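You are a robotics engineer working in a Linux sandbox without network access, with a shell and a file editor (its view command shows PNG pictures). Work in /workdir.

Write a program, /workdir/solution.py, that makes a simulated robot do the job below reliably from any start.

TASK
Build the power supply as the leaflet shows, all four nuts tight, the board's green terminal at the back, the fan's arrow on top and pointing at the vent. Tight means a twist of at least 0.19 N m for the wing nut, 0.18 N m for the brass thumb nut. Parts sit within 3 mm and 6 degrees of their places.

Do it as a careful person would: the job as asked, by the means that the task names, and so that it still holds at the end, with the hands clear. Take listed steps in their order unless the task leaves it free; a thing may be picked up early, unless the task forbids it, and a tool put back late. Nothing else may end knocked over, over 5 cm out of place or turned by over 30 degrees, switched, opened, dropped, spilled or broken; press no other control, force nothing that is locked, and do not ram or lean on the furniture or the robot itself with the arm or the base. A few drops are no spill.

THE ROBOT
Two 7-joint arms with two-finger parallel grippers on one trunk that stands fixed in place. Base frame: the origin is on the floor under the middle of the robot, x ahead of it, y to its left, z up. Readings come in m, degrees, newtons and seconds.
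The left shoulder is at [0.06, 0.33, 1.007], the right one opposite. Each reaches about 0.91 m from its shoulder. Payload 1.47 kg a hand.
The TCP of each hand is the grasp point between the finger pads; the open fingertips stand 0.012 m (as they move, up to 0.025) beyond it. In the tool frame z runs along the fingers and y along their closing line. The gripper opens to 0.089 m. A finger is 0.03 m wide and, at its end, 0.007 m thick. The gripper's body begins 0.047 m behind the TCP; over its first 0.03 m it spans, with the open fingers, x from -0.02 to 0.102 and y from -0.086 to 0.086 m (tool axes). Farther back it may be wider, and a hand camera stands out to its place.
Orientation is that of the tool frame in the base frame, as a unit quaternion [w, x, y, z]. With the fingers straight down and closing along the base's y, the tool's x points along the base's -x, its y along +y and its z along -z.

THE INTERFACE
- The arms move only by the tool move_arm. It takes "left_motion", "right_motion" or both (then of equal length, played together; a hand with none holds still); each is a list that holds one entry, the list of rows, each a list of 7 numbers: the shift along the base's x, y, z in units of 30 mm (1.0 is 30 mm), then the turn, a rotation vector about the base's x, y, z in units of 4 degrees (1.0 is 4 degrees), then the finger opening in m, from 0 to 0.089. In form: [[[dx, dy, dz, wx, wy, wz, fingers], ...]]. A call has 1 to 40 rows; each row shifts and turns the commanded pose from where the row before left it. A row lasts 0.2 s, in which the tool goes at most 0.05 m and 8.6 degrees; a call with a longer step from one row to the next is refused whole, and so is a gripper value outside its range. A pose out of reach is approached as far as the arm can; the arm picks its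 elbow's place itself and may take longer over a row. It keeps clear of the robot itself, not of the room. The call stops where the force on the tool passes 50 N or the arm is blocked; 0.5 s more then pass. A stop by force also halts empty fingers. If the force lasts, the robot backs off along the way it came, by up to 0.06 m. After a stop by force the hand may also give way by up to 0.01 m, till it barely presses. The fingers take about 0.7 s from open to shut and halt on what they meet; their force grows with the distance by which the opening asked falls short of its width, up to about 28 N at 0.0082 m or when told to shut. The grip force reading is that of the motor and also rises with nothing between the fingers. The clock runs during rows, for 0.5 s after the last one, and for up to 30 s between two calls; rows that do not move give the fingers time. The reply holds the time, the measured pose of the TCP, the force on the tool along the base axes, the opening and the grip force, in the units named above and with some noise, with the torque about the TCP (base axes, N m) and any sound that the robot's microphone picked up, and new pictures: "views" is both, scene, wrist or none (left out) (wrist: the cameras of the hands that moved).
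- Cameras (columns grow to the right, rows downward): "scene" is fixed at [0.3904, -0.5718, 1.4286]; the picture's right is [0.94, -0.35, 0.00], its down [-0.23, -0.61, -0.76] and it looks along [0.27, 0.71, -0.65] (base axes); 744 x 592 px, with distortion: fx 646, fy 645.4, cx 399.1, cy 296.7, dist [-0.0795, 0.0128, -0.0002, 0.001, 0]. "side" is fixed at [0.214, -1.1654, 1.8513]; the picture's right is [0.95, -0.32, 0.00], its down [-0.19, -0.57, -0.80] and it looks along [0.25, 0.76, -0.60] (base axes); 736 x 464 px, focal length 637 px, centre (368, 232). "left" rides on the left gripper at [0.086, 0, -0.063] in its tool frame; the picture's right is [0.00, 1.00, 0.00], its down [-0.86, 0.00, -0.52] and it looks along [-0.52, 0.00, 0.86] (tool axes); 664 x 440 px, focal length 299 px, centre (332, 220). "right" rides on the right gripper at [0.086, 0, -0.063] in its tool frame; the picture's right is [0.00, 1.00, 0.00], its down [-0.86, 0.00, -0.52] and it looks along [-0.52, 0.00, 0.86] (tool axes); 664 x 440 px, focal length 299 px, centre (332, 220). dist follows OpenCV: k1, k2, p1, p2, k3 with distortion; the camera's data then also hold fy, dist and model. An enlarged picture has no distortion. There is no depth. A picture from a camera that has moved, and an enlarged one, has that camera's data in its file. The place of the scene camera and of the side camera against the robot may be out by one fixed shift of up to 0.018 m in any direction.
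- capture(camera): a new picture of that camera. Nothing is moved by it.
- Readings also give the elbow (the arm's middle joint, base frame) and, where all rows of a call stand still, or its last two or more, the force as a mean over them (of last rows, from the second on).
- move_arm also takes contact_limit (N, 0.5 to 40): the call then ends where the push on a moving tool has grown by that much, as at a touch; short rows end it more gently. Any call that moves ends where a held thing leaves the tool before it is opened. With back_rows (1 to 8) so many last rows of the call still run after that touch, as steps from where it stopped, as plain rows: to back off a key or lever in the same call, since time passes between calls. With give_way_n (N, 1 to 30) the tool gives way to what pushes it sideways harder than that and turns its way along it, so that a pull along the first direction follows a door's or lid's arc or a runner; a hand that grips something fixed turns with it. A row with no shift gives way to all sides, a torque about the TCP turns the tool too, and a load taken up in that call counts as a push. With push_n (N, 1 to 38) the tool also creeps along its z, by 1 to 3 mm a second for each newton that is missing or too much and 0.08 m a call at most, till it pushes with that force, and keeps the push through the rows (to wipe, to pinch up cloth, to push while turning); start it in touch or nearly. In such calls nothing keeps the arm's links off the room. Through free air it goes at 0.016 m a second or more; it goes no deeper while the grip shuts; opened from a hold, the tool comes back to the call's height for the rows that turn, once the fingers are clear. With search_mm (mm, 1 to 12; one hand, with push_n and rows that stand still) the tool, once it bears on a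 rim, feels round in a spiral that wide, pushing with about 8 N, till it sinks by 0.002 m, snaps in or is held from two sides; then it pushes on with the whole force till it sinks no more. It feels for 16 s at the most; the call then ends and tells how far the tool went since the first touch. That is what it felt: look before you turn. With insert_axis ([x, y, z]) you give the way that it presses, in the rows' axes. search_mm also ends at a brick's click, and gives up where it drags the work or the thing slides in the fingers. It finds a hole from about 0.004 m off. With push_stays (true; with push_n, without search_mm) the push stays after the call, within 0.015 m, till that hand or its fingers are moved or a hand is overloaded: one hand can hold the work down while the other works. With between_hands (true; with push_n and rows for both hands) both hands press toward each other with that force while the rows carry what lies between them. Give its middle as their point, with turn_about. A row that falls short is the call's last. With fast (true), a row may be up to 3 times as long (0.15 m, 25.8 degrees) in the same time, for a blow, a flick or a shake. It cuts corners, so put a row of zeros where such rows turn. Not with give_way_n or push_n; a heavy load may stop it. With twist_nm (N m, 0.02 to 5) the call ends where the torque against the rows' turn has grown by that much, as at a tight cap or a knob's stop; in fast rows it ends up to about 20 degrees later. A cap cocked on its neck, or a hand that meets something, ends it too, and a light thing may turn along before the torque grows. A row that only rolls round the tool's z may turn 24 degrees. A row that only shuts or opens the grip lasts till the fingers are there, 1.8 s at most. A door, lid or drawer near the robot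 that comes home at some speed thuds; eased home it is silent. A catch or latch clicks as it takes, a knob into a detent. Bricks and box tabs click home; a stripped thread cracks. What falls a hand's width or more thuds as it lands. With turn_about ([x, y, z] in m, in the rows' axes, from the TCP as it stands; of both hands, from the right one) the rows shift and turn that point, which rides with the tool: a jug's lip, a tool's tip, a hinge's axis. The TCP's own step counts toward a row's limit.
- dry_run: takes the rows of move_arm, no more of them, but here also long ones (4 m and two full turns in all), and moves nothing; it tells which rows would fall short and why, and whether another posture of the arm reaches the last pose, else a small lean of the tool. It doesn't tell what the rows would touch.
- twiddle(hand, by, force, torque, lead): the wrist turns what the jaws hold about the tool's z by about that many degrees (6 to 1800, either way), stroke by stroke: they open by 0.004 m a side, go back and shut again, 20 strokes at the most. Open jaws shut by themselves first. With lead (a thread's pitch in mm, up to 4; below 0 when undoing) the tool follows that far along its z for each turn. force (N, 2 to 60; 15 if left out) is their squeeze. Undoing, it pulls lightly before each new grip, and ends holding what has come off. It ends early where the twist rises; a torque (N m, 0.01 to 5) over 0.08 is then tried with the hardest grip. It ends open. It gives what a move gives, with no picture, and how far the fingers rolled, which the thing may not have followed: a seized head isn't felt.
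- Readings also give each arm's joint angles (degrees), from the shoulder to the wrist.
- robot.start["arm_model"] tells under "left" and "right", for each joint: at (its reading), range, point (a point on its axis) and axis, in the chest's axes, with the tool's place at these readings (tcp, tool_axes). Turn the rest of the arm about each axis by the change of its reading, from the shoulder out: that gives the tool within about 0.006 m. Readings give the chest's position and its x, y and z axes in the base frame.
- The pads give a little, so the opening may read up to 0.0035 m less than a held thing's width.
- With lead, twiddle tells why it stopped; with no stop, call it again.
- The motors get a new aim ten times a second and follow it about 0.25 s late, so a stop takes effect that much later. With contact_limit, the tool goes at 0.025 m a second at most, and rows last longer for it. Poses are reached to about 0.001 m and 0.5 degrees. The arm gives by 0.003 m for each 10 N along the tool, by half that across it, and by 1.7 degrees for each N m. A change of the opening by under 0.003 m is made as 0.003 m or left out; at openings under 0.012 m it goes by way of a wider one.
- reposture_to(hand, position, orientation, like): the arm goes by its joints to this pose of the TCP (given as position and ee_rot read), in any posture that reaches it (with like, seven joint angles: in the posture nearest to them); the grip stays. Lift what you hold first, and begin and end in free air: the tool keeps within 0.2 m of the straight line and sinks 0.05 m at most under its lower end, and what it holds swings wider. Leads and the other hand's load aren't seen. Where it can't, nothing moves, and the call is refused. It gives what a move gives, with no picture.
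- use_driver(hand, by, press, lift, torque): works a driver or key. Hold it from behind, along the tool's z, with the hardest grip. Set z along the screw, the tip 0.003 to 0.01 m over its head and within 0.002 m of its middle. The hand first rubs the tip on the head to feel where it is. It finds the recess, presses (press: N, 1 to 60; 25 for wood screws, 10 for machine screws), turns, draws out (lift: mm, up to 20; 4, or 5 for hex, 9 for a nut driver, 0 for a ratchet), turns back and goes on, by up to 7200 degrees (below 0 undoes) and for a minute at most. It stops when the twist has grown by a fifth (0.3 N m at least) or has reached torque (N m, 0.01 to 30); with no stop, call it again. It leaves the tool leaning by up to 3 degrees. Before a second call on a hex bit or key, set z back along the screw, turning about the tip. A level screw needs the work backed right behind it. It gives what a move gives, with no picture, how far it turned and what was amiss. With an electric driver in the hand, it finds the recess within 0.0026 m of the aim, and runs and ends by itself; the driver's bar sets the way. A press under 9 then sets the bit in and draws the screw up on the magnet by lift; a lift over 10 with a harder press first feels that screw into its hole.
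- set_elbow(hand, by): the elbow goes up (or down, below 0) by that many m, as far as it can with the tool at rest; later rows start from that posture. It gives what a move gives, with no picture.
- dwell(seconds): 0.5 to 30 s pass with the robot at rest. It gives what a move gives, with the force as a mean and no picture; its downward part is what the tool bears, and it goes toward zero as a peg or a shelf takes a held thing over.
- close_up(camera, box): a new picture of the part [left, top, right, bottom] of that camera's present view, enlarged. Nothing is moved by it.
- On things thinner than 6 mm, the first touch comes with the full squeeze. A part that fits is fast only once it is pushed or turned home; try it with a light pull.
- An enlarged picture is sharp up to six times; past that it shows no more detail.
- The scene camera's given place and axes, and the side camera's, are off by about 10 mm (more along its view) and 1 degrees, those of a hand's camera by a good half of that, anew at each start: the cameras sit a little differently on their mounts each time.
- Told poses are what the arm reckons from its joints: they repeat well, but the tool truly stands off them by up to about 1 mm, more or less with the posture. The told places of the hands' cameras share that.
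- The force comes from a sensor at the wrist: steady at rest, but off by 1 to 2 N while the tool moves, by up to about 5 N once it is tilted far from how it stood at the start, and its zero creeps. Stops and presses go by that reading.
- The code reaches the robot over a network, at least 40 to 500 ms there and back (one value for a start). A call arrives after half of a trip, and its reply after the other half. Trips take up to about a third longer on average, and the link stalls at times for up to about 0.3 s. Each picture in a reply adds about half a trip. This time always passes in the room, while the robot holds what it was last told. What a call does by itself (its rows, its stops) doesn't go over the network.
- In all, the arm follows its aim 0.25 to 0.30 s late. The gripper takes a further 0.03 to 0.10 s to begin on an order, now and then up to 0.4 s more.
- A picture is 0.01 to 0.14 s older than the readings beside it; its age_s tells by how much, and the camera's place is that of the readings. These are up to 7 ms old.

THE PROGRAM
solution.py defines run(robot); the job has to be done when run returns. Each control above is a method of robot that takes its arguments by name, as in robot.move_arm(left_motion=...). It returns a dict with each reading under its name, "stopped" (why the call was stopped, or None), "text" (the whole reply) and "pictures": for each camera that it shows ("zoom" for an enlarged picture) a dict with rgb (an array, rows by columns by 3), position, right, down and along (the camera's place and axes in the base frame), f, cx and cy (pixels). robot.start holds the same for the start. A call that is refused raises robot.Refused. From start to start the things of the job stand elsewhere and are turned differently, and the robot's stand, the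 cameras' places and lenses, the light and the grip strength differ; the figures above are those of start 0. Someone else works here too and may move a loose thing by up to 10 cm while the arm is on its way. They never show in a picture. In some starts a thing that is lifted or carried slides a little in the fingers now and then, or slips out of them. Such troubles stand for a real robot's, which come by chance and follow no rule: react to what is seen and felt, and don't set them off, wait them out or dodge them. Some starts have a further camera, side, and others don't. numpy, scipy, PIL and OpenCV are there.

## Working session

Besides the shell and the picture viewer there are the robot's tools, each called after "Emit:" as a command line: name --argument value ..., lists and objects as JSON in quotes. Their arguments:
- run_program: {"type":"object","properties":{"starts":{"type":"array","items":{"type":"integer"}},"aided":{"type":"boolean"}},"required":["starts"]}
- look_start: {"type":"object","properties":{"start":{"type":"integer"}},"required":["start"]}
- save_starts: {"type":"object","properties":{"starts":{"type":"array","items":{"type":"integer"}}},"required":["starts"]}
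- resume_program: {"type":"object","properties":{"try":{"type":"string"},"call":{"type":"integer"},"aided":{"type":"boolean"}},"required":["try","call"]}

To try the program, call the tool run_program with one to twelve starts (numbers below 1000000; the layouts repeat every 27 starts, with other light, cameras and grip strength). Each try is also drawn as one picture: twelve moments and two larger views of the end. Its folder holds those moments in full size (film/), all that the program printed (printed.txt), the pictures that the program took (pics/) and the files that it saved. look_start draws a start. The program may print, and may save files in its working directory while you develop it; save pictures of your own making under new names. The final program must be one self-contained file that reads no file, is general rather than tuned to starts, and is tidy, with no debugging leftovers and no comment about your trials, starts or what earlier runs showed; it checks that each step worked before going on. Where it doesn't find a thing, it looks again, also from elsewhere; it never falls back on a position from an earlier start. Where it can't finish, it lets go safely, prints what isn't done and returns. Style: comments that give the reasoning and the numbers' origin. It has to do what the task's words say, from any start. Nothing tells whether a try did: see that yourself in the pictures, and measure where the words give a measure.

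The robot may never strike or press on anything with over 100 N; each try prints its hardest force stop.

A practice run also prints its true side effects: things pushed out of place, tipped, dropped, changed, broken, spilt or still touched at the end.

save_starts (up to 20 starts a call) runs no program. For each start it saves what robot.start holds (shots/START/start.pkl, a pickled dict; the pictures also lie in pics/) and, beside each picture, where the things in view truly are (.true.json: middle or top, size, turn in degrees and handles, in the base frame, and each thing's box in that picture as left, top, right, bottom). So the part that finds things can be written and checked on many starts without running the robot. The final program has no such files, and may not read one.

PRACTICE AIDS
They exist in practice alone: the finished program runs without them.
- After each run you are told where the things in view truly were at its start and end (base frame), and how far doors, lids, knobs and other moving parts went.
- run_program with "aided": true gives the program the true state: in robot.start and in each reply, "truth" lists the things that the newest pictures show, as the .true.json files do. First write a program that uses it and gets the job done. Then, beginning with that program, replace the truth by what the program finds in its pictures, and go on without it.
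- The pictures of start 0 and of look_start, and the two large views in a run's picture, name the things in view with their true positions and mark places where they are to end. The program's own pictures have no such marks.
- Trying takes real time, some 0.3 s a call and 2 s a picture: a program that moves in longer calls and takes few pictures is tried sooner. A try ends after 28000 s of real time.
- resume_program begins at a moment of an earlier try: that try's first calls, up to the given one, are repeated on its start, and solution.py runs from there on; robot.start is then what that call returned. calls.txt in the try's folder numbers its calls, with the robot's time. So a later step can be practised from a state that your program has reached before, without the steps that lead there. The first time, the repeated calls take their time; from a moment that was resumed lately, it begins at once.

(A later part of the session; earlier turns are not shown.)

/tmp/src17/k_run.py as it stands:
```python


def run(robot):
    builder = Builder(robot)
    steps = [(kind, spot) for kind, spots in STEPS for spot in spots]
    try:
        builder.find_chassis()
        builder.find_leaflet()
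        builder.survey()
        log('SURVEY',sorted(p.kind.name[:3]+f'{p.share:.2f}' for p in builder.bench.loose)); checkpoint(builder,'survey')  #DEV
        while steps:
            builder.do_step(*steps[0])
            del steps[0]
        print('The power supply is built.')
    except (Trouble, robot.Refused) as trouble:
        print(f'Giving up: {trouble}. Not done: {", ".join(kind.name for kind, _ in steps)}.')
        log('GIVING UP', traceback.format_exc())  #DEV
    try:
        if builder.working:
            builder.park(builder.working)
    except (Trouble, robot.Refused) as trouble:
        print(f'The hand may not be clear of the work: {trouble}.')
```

```bash
cd /workdir; cat src/g_plan.py src/i_fitter.py
```

```text
# ---------------------------------------------------------------------------
# Planning: which arm takes a part how, and where it must be set down in between.
# ---------------------------------------------------------------------------

GAP = 5  # between each pad and the part while the fingers pass it
FIRST_TURN = 30  # by which a nut is started before the fingers leave it
OVERRUN = 30  # by which a stroke may go on to tighten a wing nut, which can't be taken anew at just any angle
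SIGHT = np.array([-0.7, 0, 0.7])  # from the camera to the fingertips, in the tool frame


@functools.cache
def hand_points(width, opening):
    """Points round the space that the fingertips sweep as they shut, and points round the rest of the hand."""
    rim = [(x, 0) for x in np.linspace(-13.3, 13.3, 6)] + [(x, up) for x in (-15.8, 15.8) for up in range(3, 41, 6)]
    rib = [(0, 11)] + [(x, up) for x in (-7.8, 7.8) for up in range(11, 45, 6)]
    layers = [(rim, width, 0), (rib, opening, 14)]
    layers += [(rim, apart, 7) for apart in np.linspace(width, opening, 2 + int(opening - width) // 12)]
    tips = [(x, apart / 2 + out, fingertip(apart) - up) for outline, apart, out in layers for x, up in outline]
    rest = Shape(HAND.solids + fingers(opening).solids[3::4], step=20).points
    return np.vstack([tips, np.multiply(tips, (1, -1, 1))]), rest[np.unique(rest // 14, True, axis=0)[1]]


def strain(arm, tools, looking=True):
    """How awkward each pose of the tool is; infinite if the arm cannot take it or its camera would see too little."""
    costs = np.full(len(tools), np.inf)
    tilt, slant = np.degrees(np.arccos(np.clip(-tools[:, 2, 2], -1, 1))), np.degrees(abs(tools[:, 2, 1]))
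    oblique = np.degrees(np.arccos(-tools[:, 2, :3] @ SIGHT)) * looking
    spare = arm.spare_reach(tools)
    index = np.flatnonzero((tilt < 72) & (slant < 27) & (oblique < 66) & (spare > 12))
    if len(index):
        spin = arm.lean_and_spin(tools[index])[1]
        # Poses that differ by a few millimetres only are equally sound, so one stands in for them.
        _, first, twin = np.unique(tools[index, :3, :3].round(2), True, True, axis=0)
        sound = arm.solve(tools[index[first]])[1][twin.ravel()] & (abs(spin) < 155)
        total = ((tilt / 45) ** 2 + (slant / 15) ** 2 + (oblique / 55) ** 2 + 10 / spare)[index] + (spin / 150) ** 2
        costs[index[sound]] = total[sound]
    return costs


def lift_needed(relief, tools, width, opening, margin=1):
    """By how much each pose has to be raised to keep the fingertips just clear, and the hand well clear."""
    tips, rest = hand_points(width, opening)
    return np.concatenate([np.maximum(relief.intrusion(tips, some, margin) + 0.2, relief.intrusion(rest, some, 10) + 4)
                           for some in np.array_split(tools, 1 + len(tools) // 500)])


class Stop:
    """Poses, all equally good, at which a part is taken or left; the tool may stay higher than that by give."""

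    def __init__(self, poses, relief, give=0.6, taking=False, final=False, cost=0.0, spin=0):
        self.poses, self.relief, self.give = poses, relief, give
        self.taking, self.final, self.cost, self.spin = taking, final, cost, spin

    def table(self, arm, grips, gap=GAP):
        """The cost of each pose with each grip, and by how much the tool has to stay higher."""
        tools = (self.poses[:, None] @ grips.tool).reshape(-1, 4, 4)
        costs, lifts = strain(arm, tools, self.taking or self.final), np.zeros(len(tools))
        if self.taking and norm(arm.aim[:2, 3] - self.poses[0, :2, 3]) < 90:
            # A hand that already hovers here has had a close look, so stay with it and its attitude.
            costs -= 1.5 * np.clip(1 - norm(turn_of(inv(arm.aim) @ tools), axis=1) / 40, 0, 1)
        if self.taking:
            # Only upright fingers bring their rubber down to the ground, where a loose pinch often lies.
            leaning = np.clip(abs(tools[:, 2, :2]) * (10, 30) - 1, 0, 5).sum(1)
            costs += np.tile(~grips.firm, len(self.poses)) * leaning
        widths = np.tile(np.ceil(grips.width), len(self.poses))
        for width in np.unique(widths[np.isfinite(costs)]):
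            some, opening = np.flatnonzero(np.isfinite(costs) & (widths == width)), min(width + 2 * gap, OPEN)
            lifts[some] = lift_needed(self.relief, tools[some], width, opening)
            costs[some] += np.where(lifts[some] > self.give, np.inf, 0.15 * np.maximum(lifts[some] + 1, 0))
            # A near miss is allowed, but room to spare is better.
            some = some[lifts[some] <= self.give]
            wide = lift_needed(self.relief, tools[some], width, opening, 4)
            costs[some] += np.clip(wide - np.maximum(lifts[some], 0), 0, 6) / 4
        return costs.reshape(len(self.poses), -1), lifts.reshape(len(self.poses), -1).clip(0)

    def best(self, arm, grips):
        """For each grip: its least cost here, and the part's pose that gives that cost."""
        costs, lifts = self.table(arm, grips)
        costs = np.max([np.roll(costs, i, axis=0) for i in range(1 + self.spin // 15)], axis=0)
        best, each = costs.argmin(0), np.arange(len(grips))
        poses = self.poses[best]
        poses[:, 2, 3] += lifts[best, each]
        return np.where(grips.firm | (not self.final), costs[best, each] + self.cost, np.inf), poses


def best_move(arms, grips, source, targets):
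    """The cheapest way to take a part at the source and leave it at one of the targets."""
    best = SimpleNamespace(cost=np.inf)
    for arm in arms:
        costs, poses = source.best(arm, grips)
        costs += grips.cost
        for target in sorted(targets, key=lambda stop: stop.cost):
            index = np.flatnonzero(costs + target.cost < best.cost)
            index = index[np.argsort(costs[index])[:1200]]
            if len(index):
                totals, ends = target.best(arm, grips[index])
                totals += costs[index]
                if totals.min() < best.cost:
                    i, end = index[totals.argmin()], ends[totals.argmin()]
                    best = SimpleNamespace(cost=totals.min(), arm=arm, grip=grips[[i]], tool=poses[i] @ grips.tool[i],
                                           target=target, end=end)
    return best


def free_spots(bench, relief, arms):
    """Up to three places on the mat with room round them, those within easy reach of both arms first."""
    spots = placed(bench.pose, box(range(-360, 361, 15), range(-170, 81, 15), (MAT_Z - FLOOR_Z,)))
    spots[:, 2] = MAT_Z
    columns, rows = relief.cells(spots).T
    room = cv2.distanceTransform(np.uint8(relief.maps[0] < MAT_Z + 2), cv2.DIST_L2, 3)[rows, columns]
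    merit = np.minimum(room, 80) - 0.1 * np.max([norm(spots - arm.shoulder, axis=1) for arm in arms], axis=0)
    merit[room < 42] = -np.inf
    for _ in range(3):
        if np.isfinite(merit.max()):
            yield (spot := spots[merit.argmax()])
            merit[norm(spots - spot, axis=1) < 150] = -np.inf


def resting_stops(arms, kind, spot, relief, rests, onward):
    """The stops for leaving a part at the spot in one of these rests, each with the cost of going on from there."""
    for attitude in kind.all_round(rests, 30):
        taken = Stop(kind.alike(standing(kind.shape, attitude, spot)), relief, taking=True)
        # Each further move is a further chance of a mishap.
        cost = best_move(arms, kind.grips, taken, onward).cost + 2
        leans = [np.eye(4)]
        if attitude[2, 2] > 0.99 and kind.lean:
            headings = (0, 180) if kind.fold else range(0, 360, 30)
            leans += [frame(turn=(0, 0, heading)) @ frame(turn=(0, kind.lean, 0)) @ frame(turn=(0, 0, -heading))
                      for heading in headings]
        for lean in leans * bool(np.isfinite(cost)):
            poses = kind.alike(standing(kind.shape, attitude @ lean, spot))
            yield Stop(poses, relief, 3, cost=cost + norm(turn_of(lean)) / 25)


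def plan_assembly(bench, arms, part, seat):
    """The next move that brings the part toward its seat, with the cost of the whole way."""
    kind, relief = part.kind, bench.relief(bench.bodies(without=part))
    source = Stop(kind.alike(part.pose), relief, taking=True)
    goal = Stop(kind.alike(seat), relief, kind.drop, final=True)
    if kind.thread:
        # A nut comes tight up to 45 degrees past the angle at which it was put on, so the hand must reach that too.
        goal = Stop(seat @ frame(kind.thread * Z) @ ALL_TURNS, relief, 0, final=True, spin=FIRST_TURN + 15)
    best = best_move(arms, kind.grips, source, [goal] if part.certain else [])
    if best.cost < 9 or all(np.isinf(source.best(arm, kind.grips)[0]).all() for arm in arms):
        return best
    # Stand it up on the mat and take it anew. One that is far from upright has to lie on its side first.
    for spot in free_spots(bench, relief, arms):
        stops = list(resting_stops(arms, kind, spot, relief, kind.rests[:1], [goal]))
        best = min(best, best_move(arms, kind.grips, source, stops), key=lambda move: move.cost)
        if np.isinf(best.cost) and not kind.reversible and (part.pose[2, 2] < -0.4 or kind is FAN):
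            stops = list(resting_stops(arms, kind, spot, relief, kind.rests[1:3], stops))
            best = best_move(arms, kind.grips, source, stops)
        if np.isfinite(best.cost):
            break
    return best


def plan_clearing(bench, arms, part):
    """A move that takes the part out of a tight place by any pinch at all, and leaves it as it lies on free mat."""
    relief, attitude = bench.relief(bench.bodies(without=part)), frame(turn=turn_of(part.pose))
    closings = [inv(attitude) @ frame(turn=(0, 0, heading)) @ frame(turn=(slant, 0, 0))
                for heading in range(0, 360, 10) for slant in (-24, -12, 0, 12, 24)]
    grips = grips_of([loose_pinch(part.shape, closing, range(-15, 75, 10)) for closing in closings],
                     (-8, -4, -2, 0, 1, 2, 3, 4.5, 6.5, 9), (-15, -13, -11.5, -10, -7, 0, 7, 10, 12, 14))
    grips = np.concatenate([grips, part.kind.grips]).view(np.recarray)
    # If free mat has not helped, let it go atilt, so that it may come to lie in some other way.
    attitudes = ALL_TURNS[::2] @ attitude @ frame(turn=(0, 25 * part.cleared, 0))
    stops = [Stop(np.array([standing(part.shape, attitude, spot) for attitude in attitudes]), relief, 5, cost=rank)
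             for rank, spot in enumerate(free_spots(bench, relief, arms))]
    # Failing a square pinch, the jaws come in askew and the part turns to suit them as they shut.
    for skews in ([(0, 0, 0), (0, 5, 0), (0, -5, 0)], [(12, 5, 0), (-12, 5, 0), (0, 5, 12), (0, 5, -12)],
                  [(22, 0, 0), (-22, 0, 0)]):
        moves = []
        for skew in skews:
            askew = grips.copy()
            askew.tool = grips.tool @ turned_about((0, 0, 20), skew)
            moves.append(best_move(arms, askew, Stop(part.pose[None], relief, taking=True), stops))
        if np.isfinite((best := min(moves, key=lambda move: move.cost)).cost):
            break
    return best


def plan(bench, arms, part, seat):
    """The next move for this part: toward its seat, else out of a tight place, else a neighbour out of its way."""
    move = plan_assembly(bench, arms, part, seat)
    move.part = part
    near = [other for other in bench.loose if not other.raised and (other is part or not other.cleared)
            and norm(other.middle - part.middle) < other.shape.radius + part.shape.radius + 45]
    for other in sorted(near, key=lambda other: norm(other.middle - part.middle)):
        detour = 40 if other.cleared else 14
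        if move.cost > detour + 12:
            clearing = plan_clearing(bench, arms, other)
            clearing.part, clearing.cost = other, clearing.cost + detour
            move = min(move, clearing, key=lambda move: move.cost)
    return move if np.isfinite(move.cost) else None


def plan_strokes(bench, arms, nut, seat, last):
    """The arm, the grip and the stretch of turn that suit best for screwing a nut down, or for the last stroke."""
    kind, grips, best = nut.kind, nut.kind.keys, SimpleNamespace(cost=np.inf)
    stop = Stop(frame(seat[:3, 3], azimuth(nut.pose[:, 0]) * Z) @ inv(ALL_TURNS), bench.relief(bench.bodies(nut)), 0)
    # Short strokes take long, but far out the hand can only lean toward the nut from the arm's side.
    extras = {length: 400 / length for length in ((180, 90) if kind.fold else (240, 180, 120, 75, 45))}
    if kind.fold and last:
        # This one begins on the wings' faces, or failing that across their tips.
        extras[30] = np.tile(np.r_[-2, [np.inf] * 5, 2, [np.inf] * 5], 2)[:, None]
    for arm in arms:
        # The twist is read about the TCP, so that is best kept on the nut's axis.
        costs = stop.table(arm, grips, kind.sweep)[0] + grips.cost + norm(grips.tool[:, :2, 3], axis=1) / 8
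        for length, extra in extras.items():
            count = (length + OVERRUN * bool(kind.fold)) // 15 + 1
            means = np.mean([np.roll(costs, -i, axis=0) for i in range(count)], axis=0) + extra
            first, i = np.unravel_index(means.argmin(), means.shape)
            if means.min() < best.cost:
                best = SimpleNamespace(cost=means.min(), arm=arm, tool=stop.poses[first] @ grips.tool[i], length=length,
                                       angle=-15 * first % length, width=grips.width[i])
    return best if np.isfinite(best.cost) else None


# ---------------------------------------------------------------------------
# Handling the parts.
# ---------------------------------------------------------------------------

def way_out(tool):
    """The most upward direction in which the fingers slide off what lies between them."""
    way = Z - tool[2, 1] * tool[:3, 1]
    return way / norm(way)


class Fitter(Crew):
    """Takes the parts to their seats."""

    def confirm(self, arm, part):
        """Looks at a loose part from where the hand is, else from above, and returns it as it lies now."""
        self.bench.forget(part)
        for span in (15, 30):
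            if span > 15:
                # Glare or a dark ground may hide it from here.
                arm = self.overlook(part.middle + next(self.asides), 230)
            guess = Part(part.kind, part.pose, part.spread[:3], part.spread[3:], part.raised, part.foot)
            if seen := self.examine(arm, part.middle, [part.kind], span, [guess], part.kind):
                break
        else:
            raise Trouble(f'the {part.kind.name} is not where it was')
        self.bench.lost.pop()
        unmoved = bool(norm(seen.middle - part.middle) < 5)
        seen.cleared = part.cleared and unmoved
        if seen.kind is FAN:
            seen.views += part.views * unmoved
            if not read_arrow(seen) and part.views and not unmoved:
                raise Trouble('the fan has been moved')
        return seen

    def approach(self, part, spot):
        """Brings a hand over whatever is to be moved next for this part, and returns that move."""
        if part.kind is FAN:
            self.read_fan(part)
        looked = None
        for look in range(8):
            if not (move := plan(self.bench, self.arms, part, self.bench.seat(spot))):
                break
            arm, hover = move.arm, self.hover(move.arm, move.tool, 40)
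            log('plan', move.part.kind.name, arm.side, move.cost, 'final', move.target.final, 'give', move.target.give, 'grip', move.grip.width, move.grip.cost, 'tilt', tilt_of(move.tool), tilt_of(move.end @ move.grip.tool[0]), 'spare', arm.spare_reach(move.tool))  #DEV
            # The arm's errors change with its posture, so the last look should be from near the grip.
            near = len(arm.way(arm.aim, hover, 25, 25)) == 1 or look > 3
            self.travel(arm, hover)
            if near and looked == (arm, move.part):
                return move
            seen = self.confirm(arm, move.part)
            part, looked = seen if move.part is part else part, (arm, seen)
        for other in {part, *self.bench.doubtful()} & {*self.bench.loose}:
            self.bench.forget(other)
        raise Trouble(f'there is no way to take the {part.kind.name}')

    @staticmethod
    def lower(arm, goal, way, careful):
        """Comes down along the way to the goal, the last stretch slowly. Returns by how much a touch kept it short."""
        near = frame(way * careful) @ goal
        # The force reading wavers by 2 N while the arm moves.
        if not arm.glide(near, step=5, rest=1, contact_limit=5):
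            arm.settle(near)
            arm.shift(-way * careful, step=1.5, rest=1, contact_limit=4)
        log('lower', arm.pose[:3, 3] - goal[:3, 3], arm.read('ft_force'), str(arm.reading['stopped'])[:18])  #DEV
        return (arm.pose - goal)[:3, 3] @ way

    def withdraw(self, arm, opening):
        """Lets go and draws the hand up, to where it can open fully and look."""
        arm.grip(opening)
        arm.shift(way_out(arm.aim) * 20, step=7)
        arm.glide(self.hover(arm, arm.aim, 20), rest=1)
        arm.grip(OPEN)

    def take(self, move):
        arm, part, width = move.arm, move.part, move.grip.width[0]
        opening, way = min(width + 2 * GAP, OPEN), way_out(move.tool)
        arm.glide(frame(way * (arm.aim - move.tool)[2, 3] / way[2]) @ move.tool, opening, rest=3)
        # A loose pinch often lies so low that the fingertips had better brush the ground.
        deeper = 0 if move.grip.firm[0] else 1
        short = self.lower(arm, frame(-deeper * way) @ move.tool, way, 6) - deeper
        if short < 2.5:
            arm.grip(0)
        log('take', part.kind.name, 'width', width, arm.width, 'force', arm.read('ft_force'))  #DEV
        snap(arm.look((placed(arm.pose, 20 * Z), 50))[0], [part], 'take') if abs(width - arm.width) > 2 else None  #DEV
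        # The pads give by up to 3.5 mm; in a loose pinch the part may swivel till a thin place is held.
        least = width - 5 if move.grip.firm[0] else 2
        if short >= 2.5 or not least < arm.width < width + 4:
            self.withdraw(arm, opening)
            raise Trouble(f'the fingers missed the {part.kind.name}')
        self.bench.loose.remove(part)
        # The shutting jaws have centred the part between them; the rest of the arm's error stays in the grip.
        move.grip.tool[0] = move.grip.tool[0] @ frame((inv(move.tool) @ arm.pose)[:3, 3] * (1, 0, 1))
        arm.shift(way * 15, step=4)

    def check_hold(self, move):
        """Raises Trouble if the part has left the fingers."""
        arm = move.arm
        if arm.width < 2:
            self.bench.lost.append((move.part.kind, np.r_[arm.pose[:2, 3], MAT_Z]))
            arm.grip(OPEN)
            raise Trouble(f'the {move.part.kind.name} slipped out of the fingers')

    def carry(self, move, pose):
        """Brings the held part over this pose, low enough for a good look."""
        load = placed(inv(move.grip.tool[0]), move.part.shape.points)
        try:
            self.cross(move.arm, self.hover(move.arm, pose @ move.grip.tool[0], 12, load), load)
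        finally:
            self.check_hold(move)

    def sight(self, move):
        """Measures how the part is held and where the chassis is. Returns the tool pose for setting the part down."""
        arm, kind = move.arm, move.part.kind
        expected = inv(move.grip.tool[0])
        close, = arm.look((placed(arm.pose @ expected, kind.shape.middle), kind.shape.radius + 25))
        held = grip_seen(close, kind, expected)
        if held is not None:
            move.grip.tool[0] = inv(held)
            log('held', vs_truth(kind, placed(close.tool @ held, kind.shape.middle)))  #DEV
        elif move.target.final:
            return None
        if move.target.final:
            close.screens += [*self.bench.screens(), (kind.shape, close.tool @ held)]
            motion = self.bench.follow_chassis(arm.look(None, screens=close.screens[1:]) + [close])
            if motion is None:
                return None
            move.end = motion @ move.end
        stop = Stop(move.end[None], self.bench.relief(self.bench.bodies()), move.target.give + 4)
        costs, poses = stop.best(arm, move.grip)
        return poses[0] @ move.grip.tool[0] if np.isfinite(costs[0]) else None

    @staticmethod
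    def start_nut(arm, axis, free):
        """Gives a nut on its stud a first turn. Returns whether it then withstands a light pull."""
        if arm.read('ft_force')[2] < free + 2:
            arm.shift(-2 * Z, step=0.7, contact_limit=3)
        start = frame(-0.7 * Z) @ arm.pose
        arm.play([turned_about(axis, -angle * Z) @ start for angle in np.linspace(0, FIRST_TURN, 7)])
        pulls = [arm.read('ft_force')[2] - free]  #DEV
        # The arm gives by half a millimetre for each newton. Pull in steps, since 9 N would lift the chassis.
        rest = arm.pose
        for lift in (2, 3.5, 5, 6.5):
            arm.glide(frame(lift * Z) @ rest, rest=2)
            pulls.append(arm.read('ft_force')[2] - free)  #DEV
            if arm.read('ft_force')[2] < free - 3.5:
                log('start nut True', pulls)  #DEV
                arm.glide(rest)
                return True
        log('start nut False', pulls)  #DEV
        return False

    def put(self, move, spot):
        """Sets the held part down at the move's target. Returns whether that worked; if not, it is still held."""
        arm, kind = move.arm, move.part.kind
        # After a miss, feel a little way round the place that the pictures show.
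        for nudge in ((0, 0, 0), (0, 0, 0), *ring(1.3, 0, corners=5)[[0, 2, 4, 1, 3]]):
            self.carry(move, move.end)
            tool = self.sight(move)
            self.check_hold(move)
            if tool is None:
                return False
            tool = frame(nudge) @ tool
            above = frame(Z * (arm.aim - tool)[2, 3]) @ tool
            arm.glide(above, step=10, rest=2)
            free = arm.read('ft_force')[2]
            if not move.target.final:
                self.lower(arm, tool, Z, 6)
                return True
            height = (tool @ inv(move.grip.tool[0]) @ frame(kind.shape.middle)
                      - self.bench.seat(spot) @ frame(kind.shape.middle))[2, 3]
            height += self.lower(arm, tool, Z, kind.entry - height + 3)
            self.check_hold(move)
            if height < 1.2 * kind.thread + kind.drop + 1:
                if not kind.thread or self.start_nut(arm, move.end[:3, 3] + nudge, free):
                    return True
            arm.glide(above, step=5)
        return False

    def transfer(self, move, spot):
        """Makes one move. A part that can't be left at the move's target is taken back."""
        arm, part, done = move.arm, move.part, False
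        self.take(move)
        with attempt():
            done = self.put(move, spot)
        if not (done or arm.opening):
            with attempt():
                self.carry(move, move.tool @ inv(move.grip.tool[0]))
        if arm.opening:
            return
        if not done:
            # Should the way back have been blocked, this sets it down where the hand is.
            self.lower(arm, frame(Z * (move.tool - arm.aim)[2, 3]) @ arm.aim, Z, 15)
        left = Part(part.kind, arm.pose @ inv(move.grip.tool[0]), raised=0 if done else part.raised)
        left.cleared = done
        self.bench.loose.append(left)
        self.withdraw(arm, min(arm.width + 2 * GAP, OPEN))
        if done and move.target.final:
            self.bench.forget(left)
        else:
            self.confirm(arm, left)

    def seated(self, kind, spot):
        """Looks at a seat, also from elsewhere if need be. Returns the part as it sits there, or None."""
        bench, arm = self.bench, self.working
        from_here = bool(norm((arm.aim - bench.seat(spot))[:2, 3]) < 70)
        for offset in [None] * from_here + [*ring(70, 0, corners=3)]:
            if offset is not None:
                arm = self.overlook(bench.seat(spot)[:3, 3] + offset, 250)
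                bench.follow_chassis(arm.look(None, screens=bench.screens()))
            seat = bench.seat(spot)
            middle = placed(seat, kind.shape.middle)
            view, = arm.look((middle, kind.shape.radius + 15), screens=bench.screens())
            # Also try it higher up, where a nut starts and where anything else may have stuck.
            trials = [Part(kind, frame(height * Z) @ seat @ turn, (0.4, 0.4, 2), (0.7, 0.7, 10))
                      for height in np.linspace(0, kind.thread or kind.drop, 3)
                      for turn in ALL_TURNS[:12 if kind.fold == 2 else 1]]
            for trial in trials:
                fit([trial], [(trial, view)], (2, 1, 0.5))
                trial.share = agreement(trial, [view])[0]
            best = max(trials, key=lambda trial: trial.share)
            *aside, best.height = best.middle - middle
            log('seated', kind.name, best.share, best.middle - middle, 'yaw', azimuth(best.pose[:, 0]), vs_truth(kind, middle))  #DEV
            snap(view, [best], f'seated {best.share:.2f}')  #DEV
            # An empty seat confirms a third of the outline at most.
            if best.share > 0.43 and norm(aside) < 2.5 and abs(best.height) < kind.thread + 2.5:
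                return best
        return None

    def fit_part(self, kind, spot):
        """Gets one part of this kind onto its seat and returns it."""
        for _ in range(16):
            move = None
            with attempt():
                if not (part := self.search(kind)):
                    break
                move = self.approach(part, spot)
                self.transfer(move, spot)
            # Even a part that slipped out may have landed on its seat, and a mishap may have shifted the chassis.
            with attempt():
                if move and move.target.final and (part := self.seated(kind, spot)):
                    self.bench.fitted.append(part)
                    self.bench.lost.clear()
                    return part
        raise Trouble(f'no {kind.name} could be brought to its place')
```

```bash
cd /workdir; cat src/h_crew.py src/j_screw.py src/k_run.py
```

```text
# ---------------------------------------------------------------------------
# Getting about and looking.
# ---------------------------------------------------------------------------

class Crew:
    """Both arms at the bench. One works while the other waits at its side."""

    def __init__(self, robot):
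        self.arms = [Arm(robot, 'right'), Arm(robot, 'left')]
        self.bench, self.working = None, None
        # A second look is never taken from the same place, where it would be fooled in the same way.
        self.asides = itertools.cycle(ring(45, 0, corners=5)[[0, 2, 4, 1, 3]])

    # Getting about

    @staticmethod
    def raised(arm, pose, level):
        """The pose at that level or higher, drawn in as far as the arm's reach demands."""
        pose = frame(Z * max(level - pose[2, 3], 0)) @ pose
        while arm.spare_reach(pose) < 6:
            pose = frame((arm.shoulder - pose[:3, 3]) * (0.005, 0.005, 0)) @ pose
        return pose

    def gate(self, arm, pose):
        """A high pose in front of the leaflet, from which the arm can swing freely."""
        behind = placed(inv(self.bench.pose), pose[:3, 3])[1]
        place = pose[:3, 3] - max(behind, 0) * self.bench.pose[:3, 1]
        return self.raised(arm, frame(place) @ aimed(arm.bearing(place) + arm.lean_and_spin(pose)[1], 15), 950)

    def cross(self, arm, goal, load=None):
        """Up, across and down in straight lines, no higher than needed."""
        relief = self.bench.relief(self.bench.bodies())
        points = np.vstack([*hand_points(round(arm.width), round(arm.width))] + ([] if load is None else [load]))
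        for level in range(760, 1100, 15):
            corners = [self.raised(arm, pose, level) for pose in (arm.aim, goal)]
            if relief.intrusion(points, np.array(arm.way(*corners, 12, 5)), 10).max() < -8:
                break
        way = [arm.aim]
        for corner in (*corners, goal):
            if not np.allclose(corner, way[-1]):
                # The motors lag, so a row's rest keeps them from cutting the corner.
                way += arm.way(way[-1], corner, 45 if load is None else 25) + [corner]
        if stopped := arm.play(way[1:]):
            raise Trouble(f'the {arm.side} arm was stopped: {stopped}')

    def travel(self, arm, goal):
        """Takes the empty hand to the goal. A long way is made by the joints, which keeps the elbow up."""
        if self.working not in (None, arm):
            self.park(self.working)
        self.working = arm
        if len(arm.way(arm.aim, goal)) > 4:
            self.cross(arm, self.gate(arm, arm.aim))
            arm.swing(self.gate(arm, goal))
        self.cross(arm, goal)
        if not arm.at(goal, 5):
            arm.aim = arm.pose
            raise Trouble(f'the {arm.side} arm fell short')

    def park(self, arm):
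        place = np.array([400, 470 * np.sign(arm.shoulder[1]), 1030])
        if self.bench:
            self.cross(arm, self.gate(arm, arm.aim))
        if not arm.swing(frame(place) @ aimed(arm.bearing(place), 20)):
            raise Trouble(f'the {arm.side} arm cannot get out of the way')
        self.working = None

    def hover(self, arm, tool, least, load=None):
        """The pose over the tool pose, by the least height or more, at which the hand and its load are clear."""
        points = np.vstack(hand_points(OPEN, OPEN) if load is None else [*hand_points(*[round(arm.width)] * 2), load])
        height = self.bench.relief(self.bench.bodies()).intrusion(points, tool, 10) + 10
        return self.raised(arm, tool, tool[2, 3] + max(height, least))

    def overlook(self, point, distance):
        """Brings a camera over the point, that of the working arm if it is near enough. Returns its arm."""
        for arm in sorted(self.arms, key=lambda arm: norm(point - arm.shoulder) - 100 * (arm is self.working)):
            square = azimuth(self.bench.pose[:3, 1]) - arm.bearing(point)
            if (pose := arm.vantage(point, distance, square)) is not None:
                self.travel(arm, pose)
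                return arm
        raise Trouble('neither camera can get there')

    # Looking

    def find_chassis(self):
        """Finds the chassis, and with its help measures how each camera sits on its hand."""
        right, left = self.arms
        self.park(left)
        for side in (0, 200, -200):
            right.swing(right.vantage(np.array([620, side, FLOOR_Z]), 420, -20))
            first, = right.look(None)
            trials = [slide(CHASSIS, [frame((x, y, FLOOR_Z), yaw * Z) for yaw in range(-126, -53, 4)], first, 85)[:1]
                      for x in (620, 740) for y in range(side - 240, side + 241, 120)]
            pose = max(sum(trials, []), key=lambda trial: trial[0])[1]
            chassis = Estimate(pose, (30, 30, 0.2), (0.02, 0.02, 10), CHASSIS)
            if self.calibrate(right, chassis, 60, [first]):
                break
        else:
            raise Trouble('the chassis is nowhere to be seen')
        self.bench = Bench(Estimate(chassis.pose, (0.4, 0.4, 0.1), (0.02, 0.02, 0.1), CHASSIS))
        self.park(right)
        if not any(self.calibrate(left, self.bench.chassis, spin, []) for spin in (-60, -20, 20)):
            raise Trouble('the left camera cannot be calibrated')
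        self.working = left

    @staticmethod
    def calibrate(arm, chassis, spin, earlier):
        pose = arm.vantage(chassis.pose[:3, 3], 230, spin)
        if pose is None or not arm.swing(pose):
            return False
        views = arm.look(None, (placed(pose, 10 * Z), 45))
        calibrate(views)
        fit([chassis], [(chassis, view) for view in earlier], (12, 6, 3))
        share = calibrate(earlier + views, chassis)
        log('cal', arm.side, share, agreement(chassis, views[:1])[0], pv(inv(CAMERA_MOUNT) @ arm.mount.pose), pv(chassis.pose))  #DEV
        return share > 0.5 and agreement(chassis, views[:1])[0] > 0.55

    def find_leaflet(self):
        """The leaflet stands close behind the mat, and the hands must not knock it over."""
        bench = self.bench
        for side in (0, 120, -120):
            view, = self.overlook(bench.point(side, 130), 420).look(None)
            poses = [frame((0, 180, TABLE_Z - FLOOR_Z), (0, 0, yaw)) for yaw in range(-24, 25, 2)]
            trials = [Estimate(pose, (20, 20, 2), (0.5, 0.5, 4), LEAFLET)
                      for _, pose in slide(LEAFLET, bench.pose @ poses, view, 170)[:3]]
            for trial in trials:
                fit([trial], [(trial, view)], (12, 6, 3, 2))
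                trial.share = agreement(trial, [view])[0]
            bench.leaflet = [max(trials + bench.leaflet, key=lambda trial: trial.share)]
            log('leaflet', bench.leaflet[0].share, pv(inv(bench.pose) @ bench.leaflet[0].pose))  #DEV
            snap(view, bench.leaflet, 'leaflet')  #DEV
            if bench.leaflet[0].share > 0.4:
                return

    def examine(self, arm, point, kinds, span, guesses=(), stray=None):
        """Takes an enlarged picture of the point and notes the part that lies there, if any.

        stray: a kind of which one may have fallen, and may lean on something in any attitude.
        """
        radius = max(kind.shape.radius for kind in kinds) + span
        view, = arm.look((point, radius), screens=self.bench.screens())
        part = self.bench.recognise(view, point, kinds, span, guesses)
        if not part and stray in kinds:
            part = self.bench.recognise(view, point, [stray], span, anyhow=True)
        if part and not self.bench.add(part):
            part = None
        if part and part.kind is FAN:
            part.views = [view]
        for b in self.bench.last_trials[:1]: log('examine', bool(part), b.kind.name, b.share, b.evidence, placed(inv(self.bench.chassis.pose), b.middle), 'tilt', angle_between(Z, b.pose[:3, 2]), b.raised, vs_truth(b.kind, b.middle) if part else ''); snap(view, [b], f'{bool(part)} {b.kind.name} {b.share:.2f}')  #DEV
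        return part

    def scan(self, point, distance, stray):
        """Looks down on the bench round the point and examines whatever stands out from the ground."""
        bench, arm = self.bench, self.overlook(point, distance)
        view, = arm.look(None)
        snap(view, [], 'scan')  #DEV
        for group, span, misses in ((LARGE, 35, 2), (SMALL, 12, 3)):
            kinds, tried = [kind for kind in group if sum(part.kind is kind for part in bench.fitted) < KIT[kind]], []
            while kinds and misses:
                grid, odd = bench.oddities(view, large=group is LARGE)
                odd[~view.inside(view.project(grid)[0], 1.2 * span * view.f / distance + 10)] = 0
                odd[norm(grid - point, axis=-1) > 0.7 * distance] = 0
                for spot in tried:
                    odd[norm(grid - spot, axis=-1) < 1.5 * span] = 0
                if odd.max() < (0.1 if stray in group else 0.22):
                    break
                tried.append(grid.reshape(-1, 3)[odd.argmax()])
                misses -= not self.examine(arm, tried[-1], kinds, span, stray=stray)
        for part in bench.doubtful():
            if bench.missing(part.kind) < 0:
                bench.loose.remove(part)

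    def survey(self, distance=340, outward=0, stray=None):
        """Scans the whole bench, out along one row and back along the other, or until the stray kind is complete."""
        stations = [(110, 40), (330, 40), (310, -120), (100, -120)]
        stations += [(-x, y) for x, y in reversed(stations)]
        # Begin on the side of the arm that is at work.
        side = 1 if self.working is self.arms[0] else -1
        for x, y in stations:
            if not stray or self.bench.missing(stray) > 0:
                with attempt():
                    self.scan(self.bench.point(side * (x + np.sign(x) * outward), y, -10), distance, stray)

    def search(self, kind):
        """The loose part of this kind that is nearest to the working hand; None if none can be found."""
        bench = self.bench
        # Whatever has gone from sight may still be in the hand's way.
        while bench.lost:
            stray, place = bench.lost.pop()
            if bench.missing(stray) > 0:
                self.scan(place + next(self.asides), 280, stray)
        for distance, outward in ((300, 0), (290, 70), (320, -50)):
            if not any(part.kind is kind for part in bench.loose):
                if outward:
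                    # It may have been taken for something else, so start afresh, from other places.
                    bench.loose.clear()
                    self.survey(distance + 40, outward / 2)
                self.survey(distance, outward, kind)
        return min((part for part in bench.loose if part.kind is kind), default=None,
                   key=lambda part: norm(part.middle - self.working.aim[:3, 3]))

    def read_fan(self, fan):
        """Looks at one narrow side of the fan after another till it is clear where its arrow is."""
        normals = [(fan.pose @ roll)[:3, 2] for roll in FAN_ROLLS]
        for normal in sorted((normal for normal in normals if abs(normal[2]) < 0.7), key=lambda normal: normal[0]):
            if read_arrow(fan):
                break
            for arm in sorted(self.arms, key=lambda arm: arm is not self.working):
                # An upright hand looks back at a far side, a hand that is tipped forward looks on at a near one.
                spin = wrapped(azimuth(normal) - arm.bearing(fan.middle))
                spin, tilts = (spin, (5, 15)) if abs(spin) < 110 else (wrapped(spin + 180), (70, 62))
                if (pose := arm.vantage(fan.middle, 240, spin, tilts)) is not None:
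                    self.travel(arm, self.hover(arm, pose, 0))
                    fan.views += arm.look((fan.middle, 60), screens=self.bench.screens())
                    snap(fan.views[-1], [fan], 'round')  #DEV
                    break
        read_arrow(fan)
        log('arrow', fan.votes, pv(fan.pose))  #DEV


# ---------------------------------------------------------------------------
# Screwing the nuts down.
# ---------------------------------------------------------------------------

# The task asks for 0.18 and 0.19 N m, and a reading is good to 0.02. A full grip slips on a thumb nut at 0.2 to 0.3.
SLIGHT_TWIST, ENOUGH_TWIST, FULL_TWIST = 0.08, 0.21, 0.3


class Spanner:
    """A hand that turns one nut in strokes. Angles count clockwise from the start of a stroke."""

    def __init__(self, strokes, nut, axis):
        self.arm, self.tool, self.length = strokes.arm, strokes.tool, strokes.length
        self.kind, self.axis, self.opening = nut.kind, axis, strokes.width + 2 * nut.kind.sweep
        self.angle, self.height = strokes.angle if nut.kind.fold else 0, nut.height

    def pose(self, angle):
        return frame(Z * max(self.height, 0)) @ turned_about(self.axis, -angle * Z) @ self.tool

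    def arc(self, by, pitch):
        """Rows that turn by this much. One that only rolls the tool may turn 24 degrees, any other 8.6."""
        count = 1 + int(abs(by) / (23 if self.tool[2, 2] < -0.9999 else 8.4))
        for _ in range(count):
            self.angle += by / count
            self.height -= pitch * by / count / 360
            yield self.pose(self.angle)

    def turn(self, by, **limits):
        """Turns the nut and follows it down its thread, whose pitch is 1 mm."""
        halfway = self.angle + by / 2
        stopped = self.arm.play(list(self.arc(by, 1)), **limits)
        if stopped:
            angle = halfway - turn_of(self.arm.pose @ inv(self.pose(halfway)))[2]
            self.angle, self.height = angle, self.height + (self.angle - angle) / 360
        return stopped

    def take_anew(self):
        """Opens, goes back to where the nut can be gripped again and shuts."""
        arm = self.arm
        # The robot's own aim sinks a little each time that the fingers let go.
        arm.aim = frame(0.5 * Z * (arm.pose - arm.aim)[2, 3]) @ arm.aim
        rows = [arm.aim] * (2 if self.kind.fold else 1) + list(self.arc(-min(self.angle, self.length), 0))
        if arm.play(rows + rows[-1:] * 2, [self.opening] * (len(rows) + 1) + [0]) or arm.width < 1:
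            raise Trouble(f'the fingers lost the {self.kind.name}')

    def run_down(self, height):
        """Turns the free-running nut quickly, down to this height or till it resists."""
        # With a leaning tool, the force's error of 2 N shows as a twist that grows along the stroke.
        limit = 0.17 + 0.012 * angle_between(self.tool[:3, 2], -Z)
        while self.height > height + 0.01:
            if self.angle > self.length - 0.1:
                self.take_anew()
            if self.turn(min(self.length - self.angle, 360 * (self.height - height)), twist_nm=limit):
                log('RESISTS', self.height)  #DEV
                return

    def tighten(self):
        """Turns on in steps, for two turns at most, till the nut is tight. Returns the greatest twist."""
        arm = self.arm
        if not self.kind.fold:
            self.take_anew()
        arm.grip(arm.width + 10)
        zero = np.mean([arm.twist] + [arm.call('dwell', seconds=0.5) or arm.twist for _ in range(2)])
        arm.grip(0)
        twists, lowest = [0], self.height - 2
        # The jaws slip round a thumb nut, biting hardest every 30 degrees; 25 steps under load pass two such places.
        while max(twists) < FULL_TWIST and self.height > lowest and np.sum(np.array(twists) > SLIGHT_TWIST) < 25:
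            near = max(twists[-6:]) > SLIGHT_TWIST
            end = self.length + OVERRUN * bool(self.kind.fold and near)
            if self.angle > end - 0.1:
                # Wings under load lag behind the jaws, so it takes a new look to grip them again.
                if self.kind.fold and end % 90:
                    break
                self.take_anew()
            # On its seat, the twist grows by about 0.013 N m a degree.
            self.turn(min(2 if near else 15, end - self.angle))
            twist = arm.twist - zero
            if twist > max(*twists, ENOUGH_TWIST):
                arm.call('dwell', seconds=0.5)
                twist = (twist + arm.twist - zero) / 2
            twists.append(twist)
        log('tighten', self.kind.name, 'grip', arm.read('gripper_force'), arm.width, 'height', self.height, 'max', max(twists), 'n', len(twists), *(round(100 * t) for t in twists[-40:]))  #DEV
        return max(twists)


class Builder(Fitter):
    """Does the whole job."""

    def look_at_nut(self, nut, spot):
        """Brings the nut's pose and height up to date. Returns whether it is on its stud."""
        self.bench.follow_chassis(self.working.look(None, screens=self.bench.screens()))
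        if seen := self.seated(nut.kind, spot):
            nut.pose, nut.height = seen.pose, seen.height
        return bool(seen)

    def spanner_for(self, nut, spot, arms, last):
        """Brings a hand over the nut, ready to turn it."""
        seat = self.bench.seat(spot)
        if not (strokes := plan_strokes(self.bench, arms, nut, seat, last)):
            raise Trouble(f'no hand can turn the {nut.kind.name}')
        spanner = Spanner(strokes, nut, seat[:3, 3])
        log('strokes', strokes.arm.side, strokes.length, strokes.cost, 'tilt', tilt_of(strokes.tool), 'angle', spanner.angle)  #DEV
        self.travel(spanner.arm, self.hover(spanner.arm, spanner.pose(spanner.length / 2), 30))
        return spanner

    def work(self, spanner, counted):
        """Grips the nut, turns it and lets go. Returns the greatest twist."""
        arm, kind, tool = spanner.arm, spanner.kind, spanner.pose(spanner.angle)
        arm.glide(frame(Z * (arm.aim - tool)[2, 3]) @ tool, spanner.opening, rest=3)
        try:
            if self.lower(arm, tool, Z, 6) > 2.5:
                raise Trouble(f'the fingers landed on the {kind.name}')
            arm.grip(0)
            # A hand that leans far holds only one wing well, so it leaves the tightening to a stroke of its own.
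            if counted and kind.fold and spanner.length == 90 and spanner.height > 1:
                spanner.run_down(0.02)
                return SLIGHT_TWIST
            spanner.run_down(0.1 if counted else 1)
            twist = spanner.tighten()  #DEV
            return overtighten(spanner) or twist  #DEV
            return spanner.tighten()
        finally:
            self.withdraw(arm, spanner.opening)

    def screw(self, nut, spot):
        """Screws a started nut down. Returns whether it is tight on its seat; None if it has left its stud."""
        # Counting the turns tells what is left of the thread; pictures tell it only to a millimetre.
        left = nut.kind.thread - FIRST_TURN / 360
        for _ in range(7):
            with attempt():
                arm = self.spanner_for(nut, spot, self.arms, left == 0).arm
                if not self.look_at_nut(nut, spot):
                    return None
                if counted := left is not None:
                    nut.height = left
                spanner, left = self.spanner_for(nut, spot, [arm], left == 0), None
                twist = self.work(spanner, counted)
                if not self.look_at_nut(nut, spot):
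                    return None
                if twist >= SLIGHT_TWIST and nut.height < 2.5:
                    if twist > ENOUGH_TWIST + 0.05 * bool(nut.kind.fold):
                        return True
                    left = 0
        return False

    def do_step(self, kind, spot):
        """Fits one part. Returns False for a nut that is on its stud but could not be tightened."""
        for _ in range(3):
            part = self.fit_part(kind, spot)
            checkpoint(self, kind.name)  #DEV
            tight = not kind.thread or self.screw(part, spot)
            if tight is not None:
                return tight
            self.bench.fitted.remove(part)
            self.bench.lost.append((kind, part.middle))
        raise Trouble(f'the {kind.name} does not stay on its stud')


def run(robot):
    builder = Builder(robot)
    undone = [(kind, spot) for kind, spots in STEPS for spot in spots]
    try:
        builder.find_chassis()
        builder.find_leaflet()
        builder.survey()
        log('SURVEY',sorted(p.kind.name[:3]+f'{p.share:.2f}' for p in builder.bench.loose))  #DEV
        # A part that has been overlooked could be run into, so look for it now.
        for kind in KIT:
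            builder.survey(300, stray=kind)
        log('SURVEY',sorted(p.kind.name[:3]+f'{p.share:.2f}' for p in builder.bench.loose)); checkpoint(builder,'survey')  #DEV
        for step in undone.copy():
            if builder.do_step(*step):
                undone.remove(step)
    except Trouble as trouble:
        print(f'Giving up: {trouble}.')
        log('GIVING UP', traceback.format_exc())  #DEV
    for _ in range(3):
        with attempt():
            if builder.working:
                builder.park(builder.working)
    print(f'Not done: {", ".join(kind.name for kind, _ in undone)}.' if undone else 'The power supply is built.')
```

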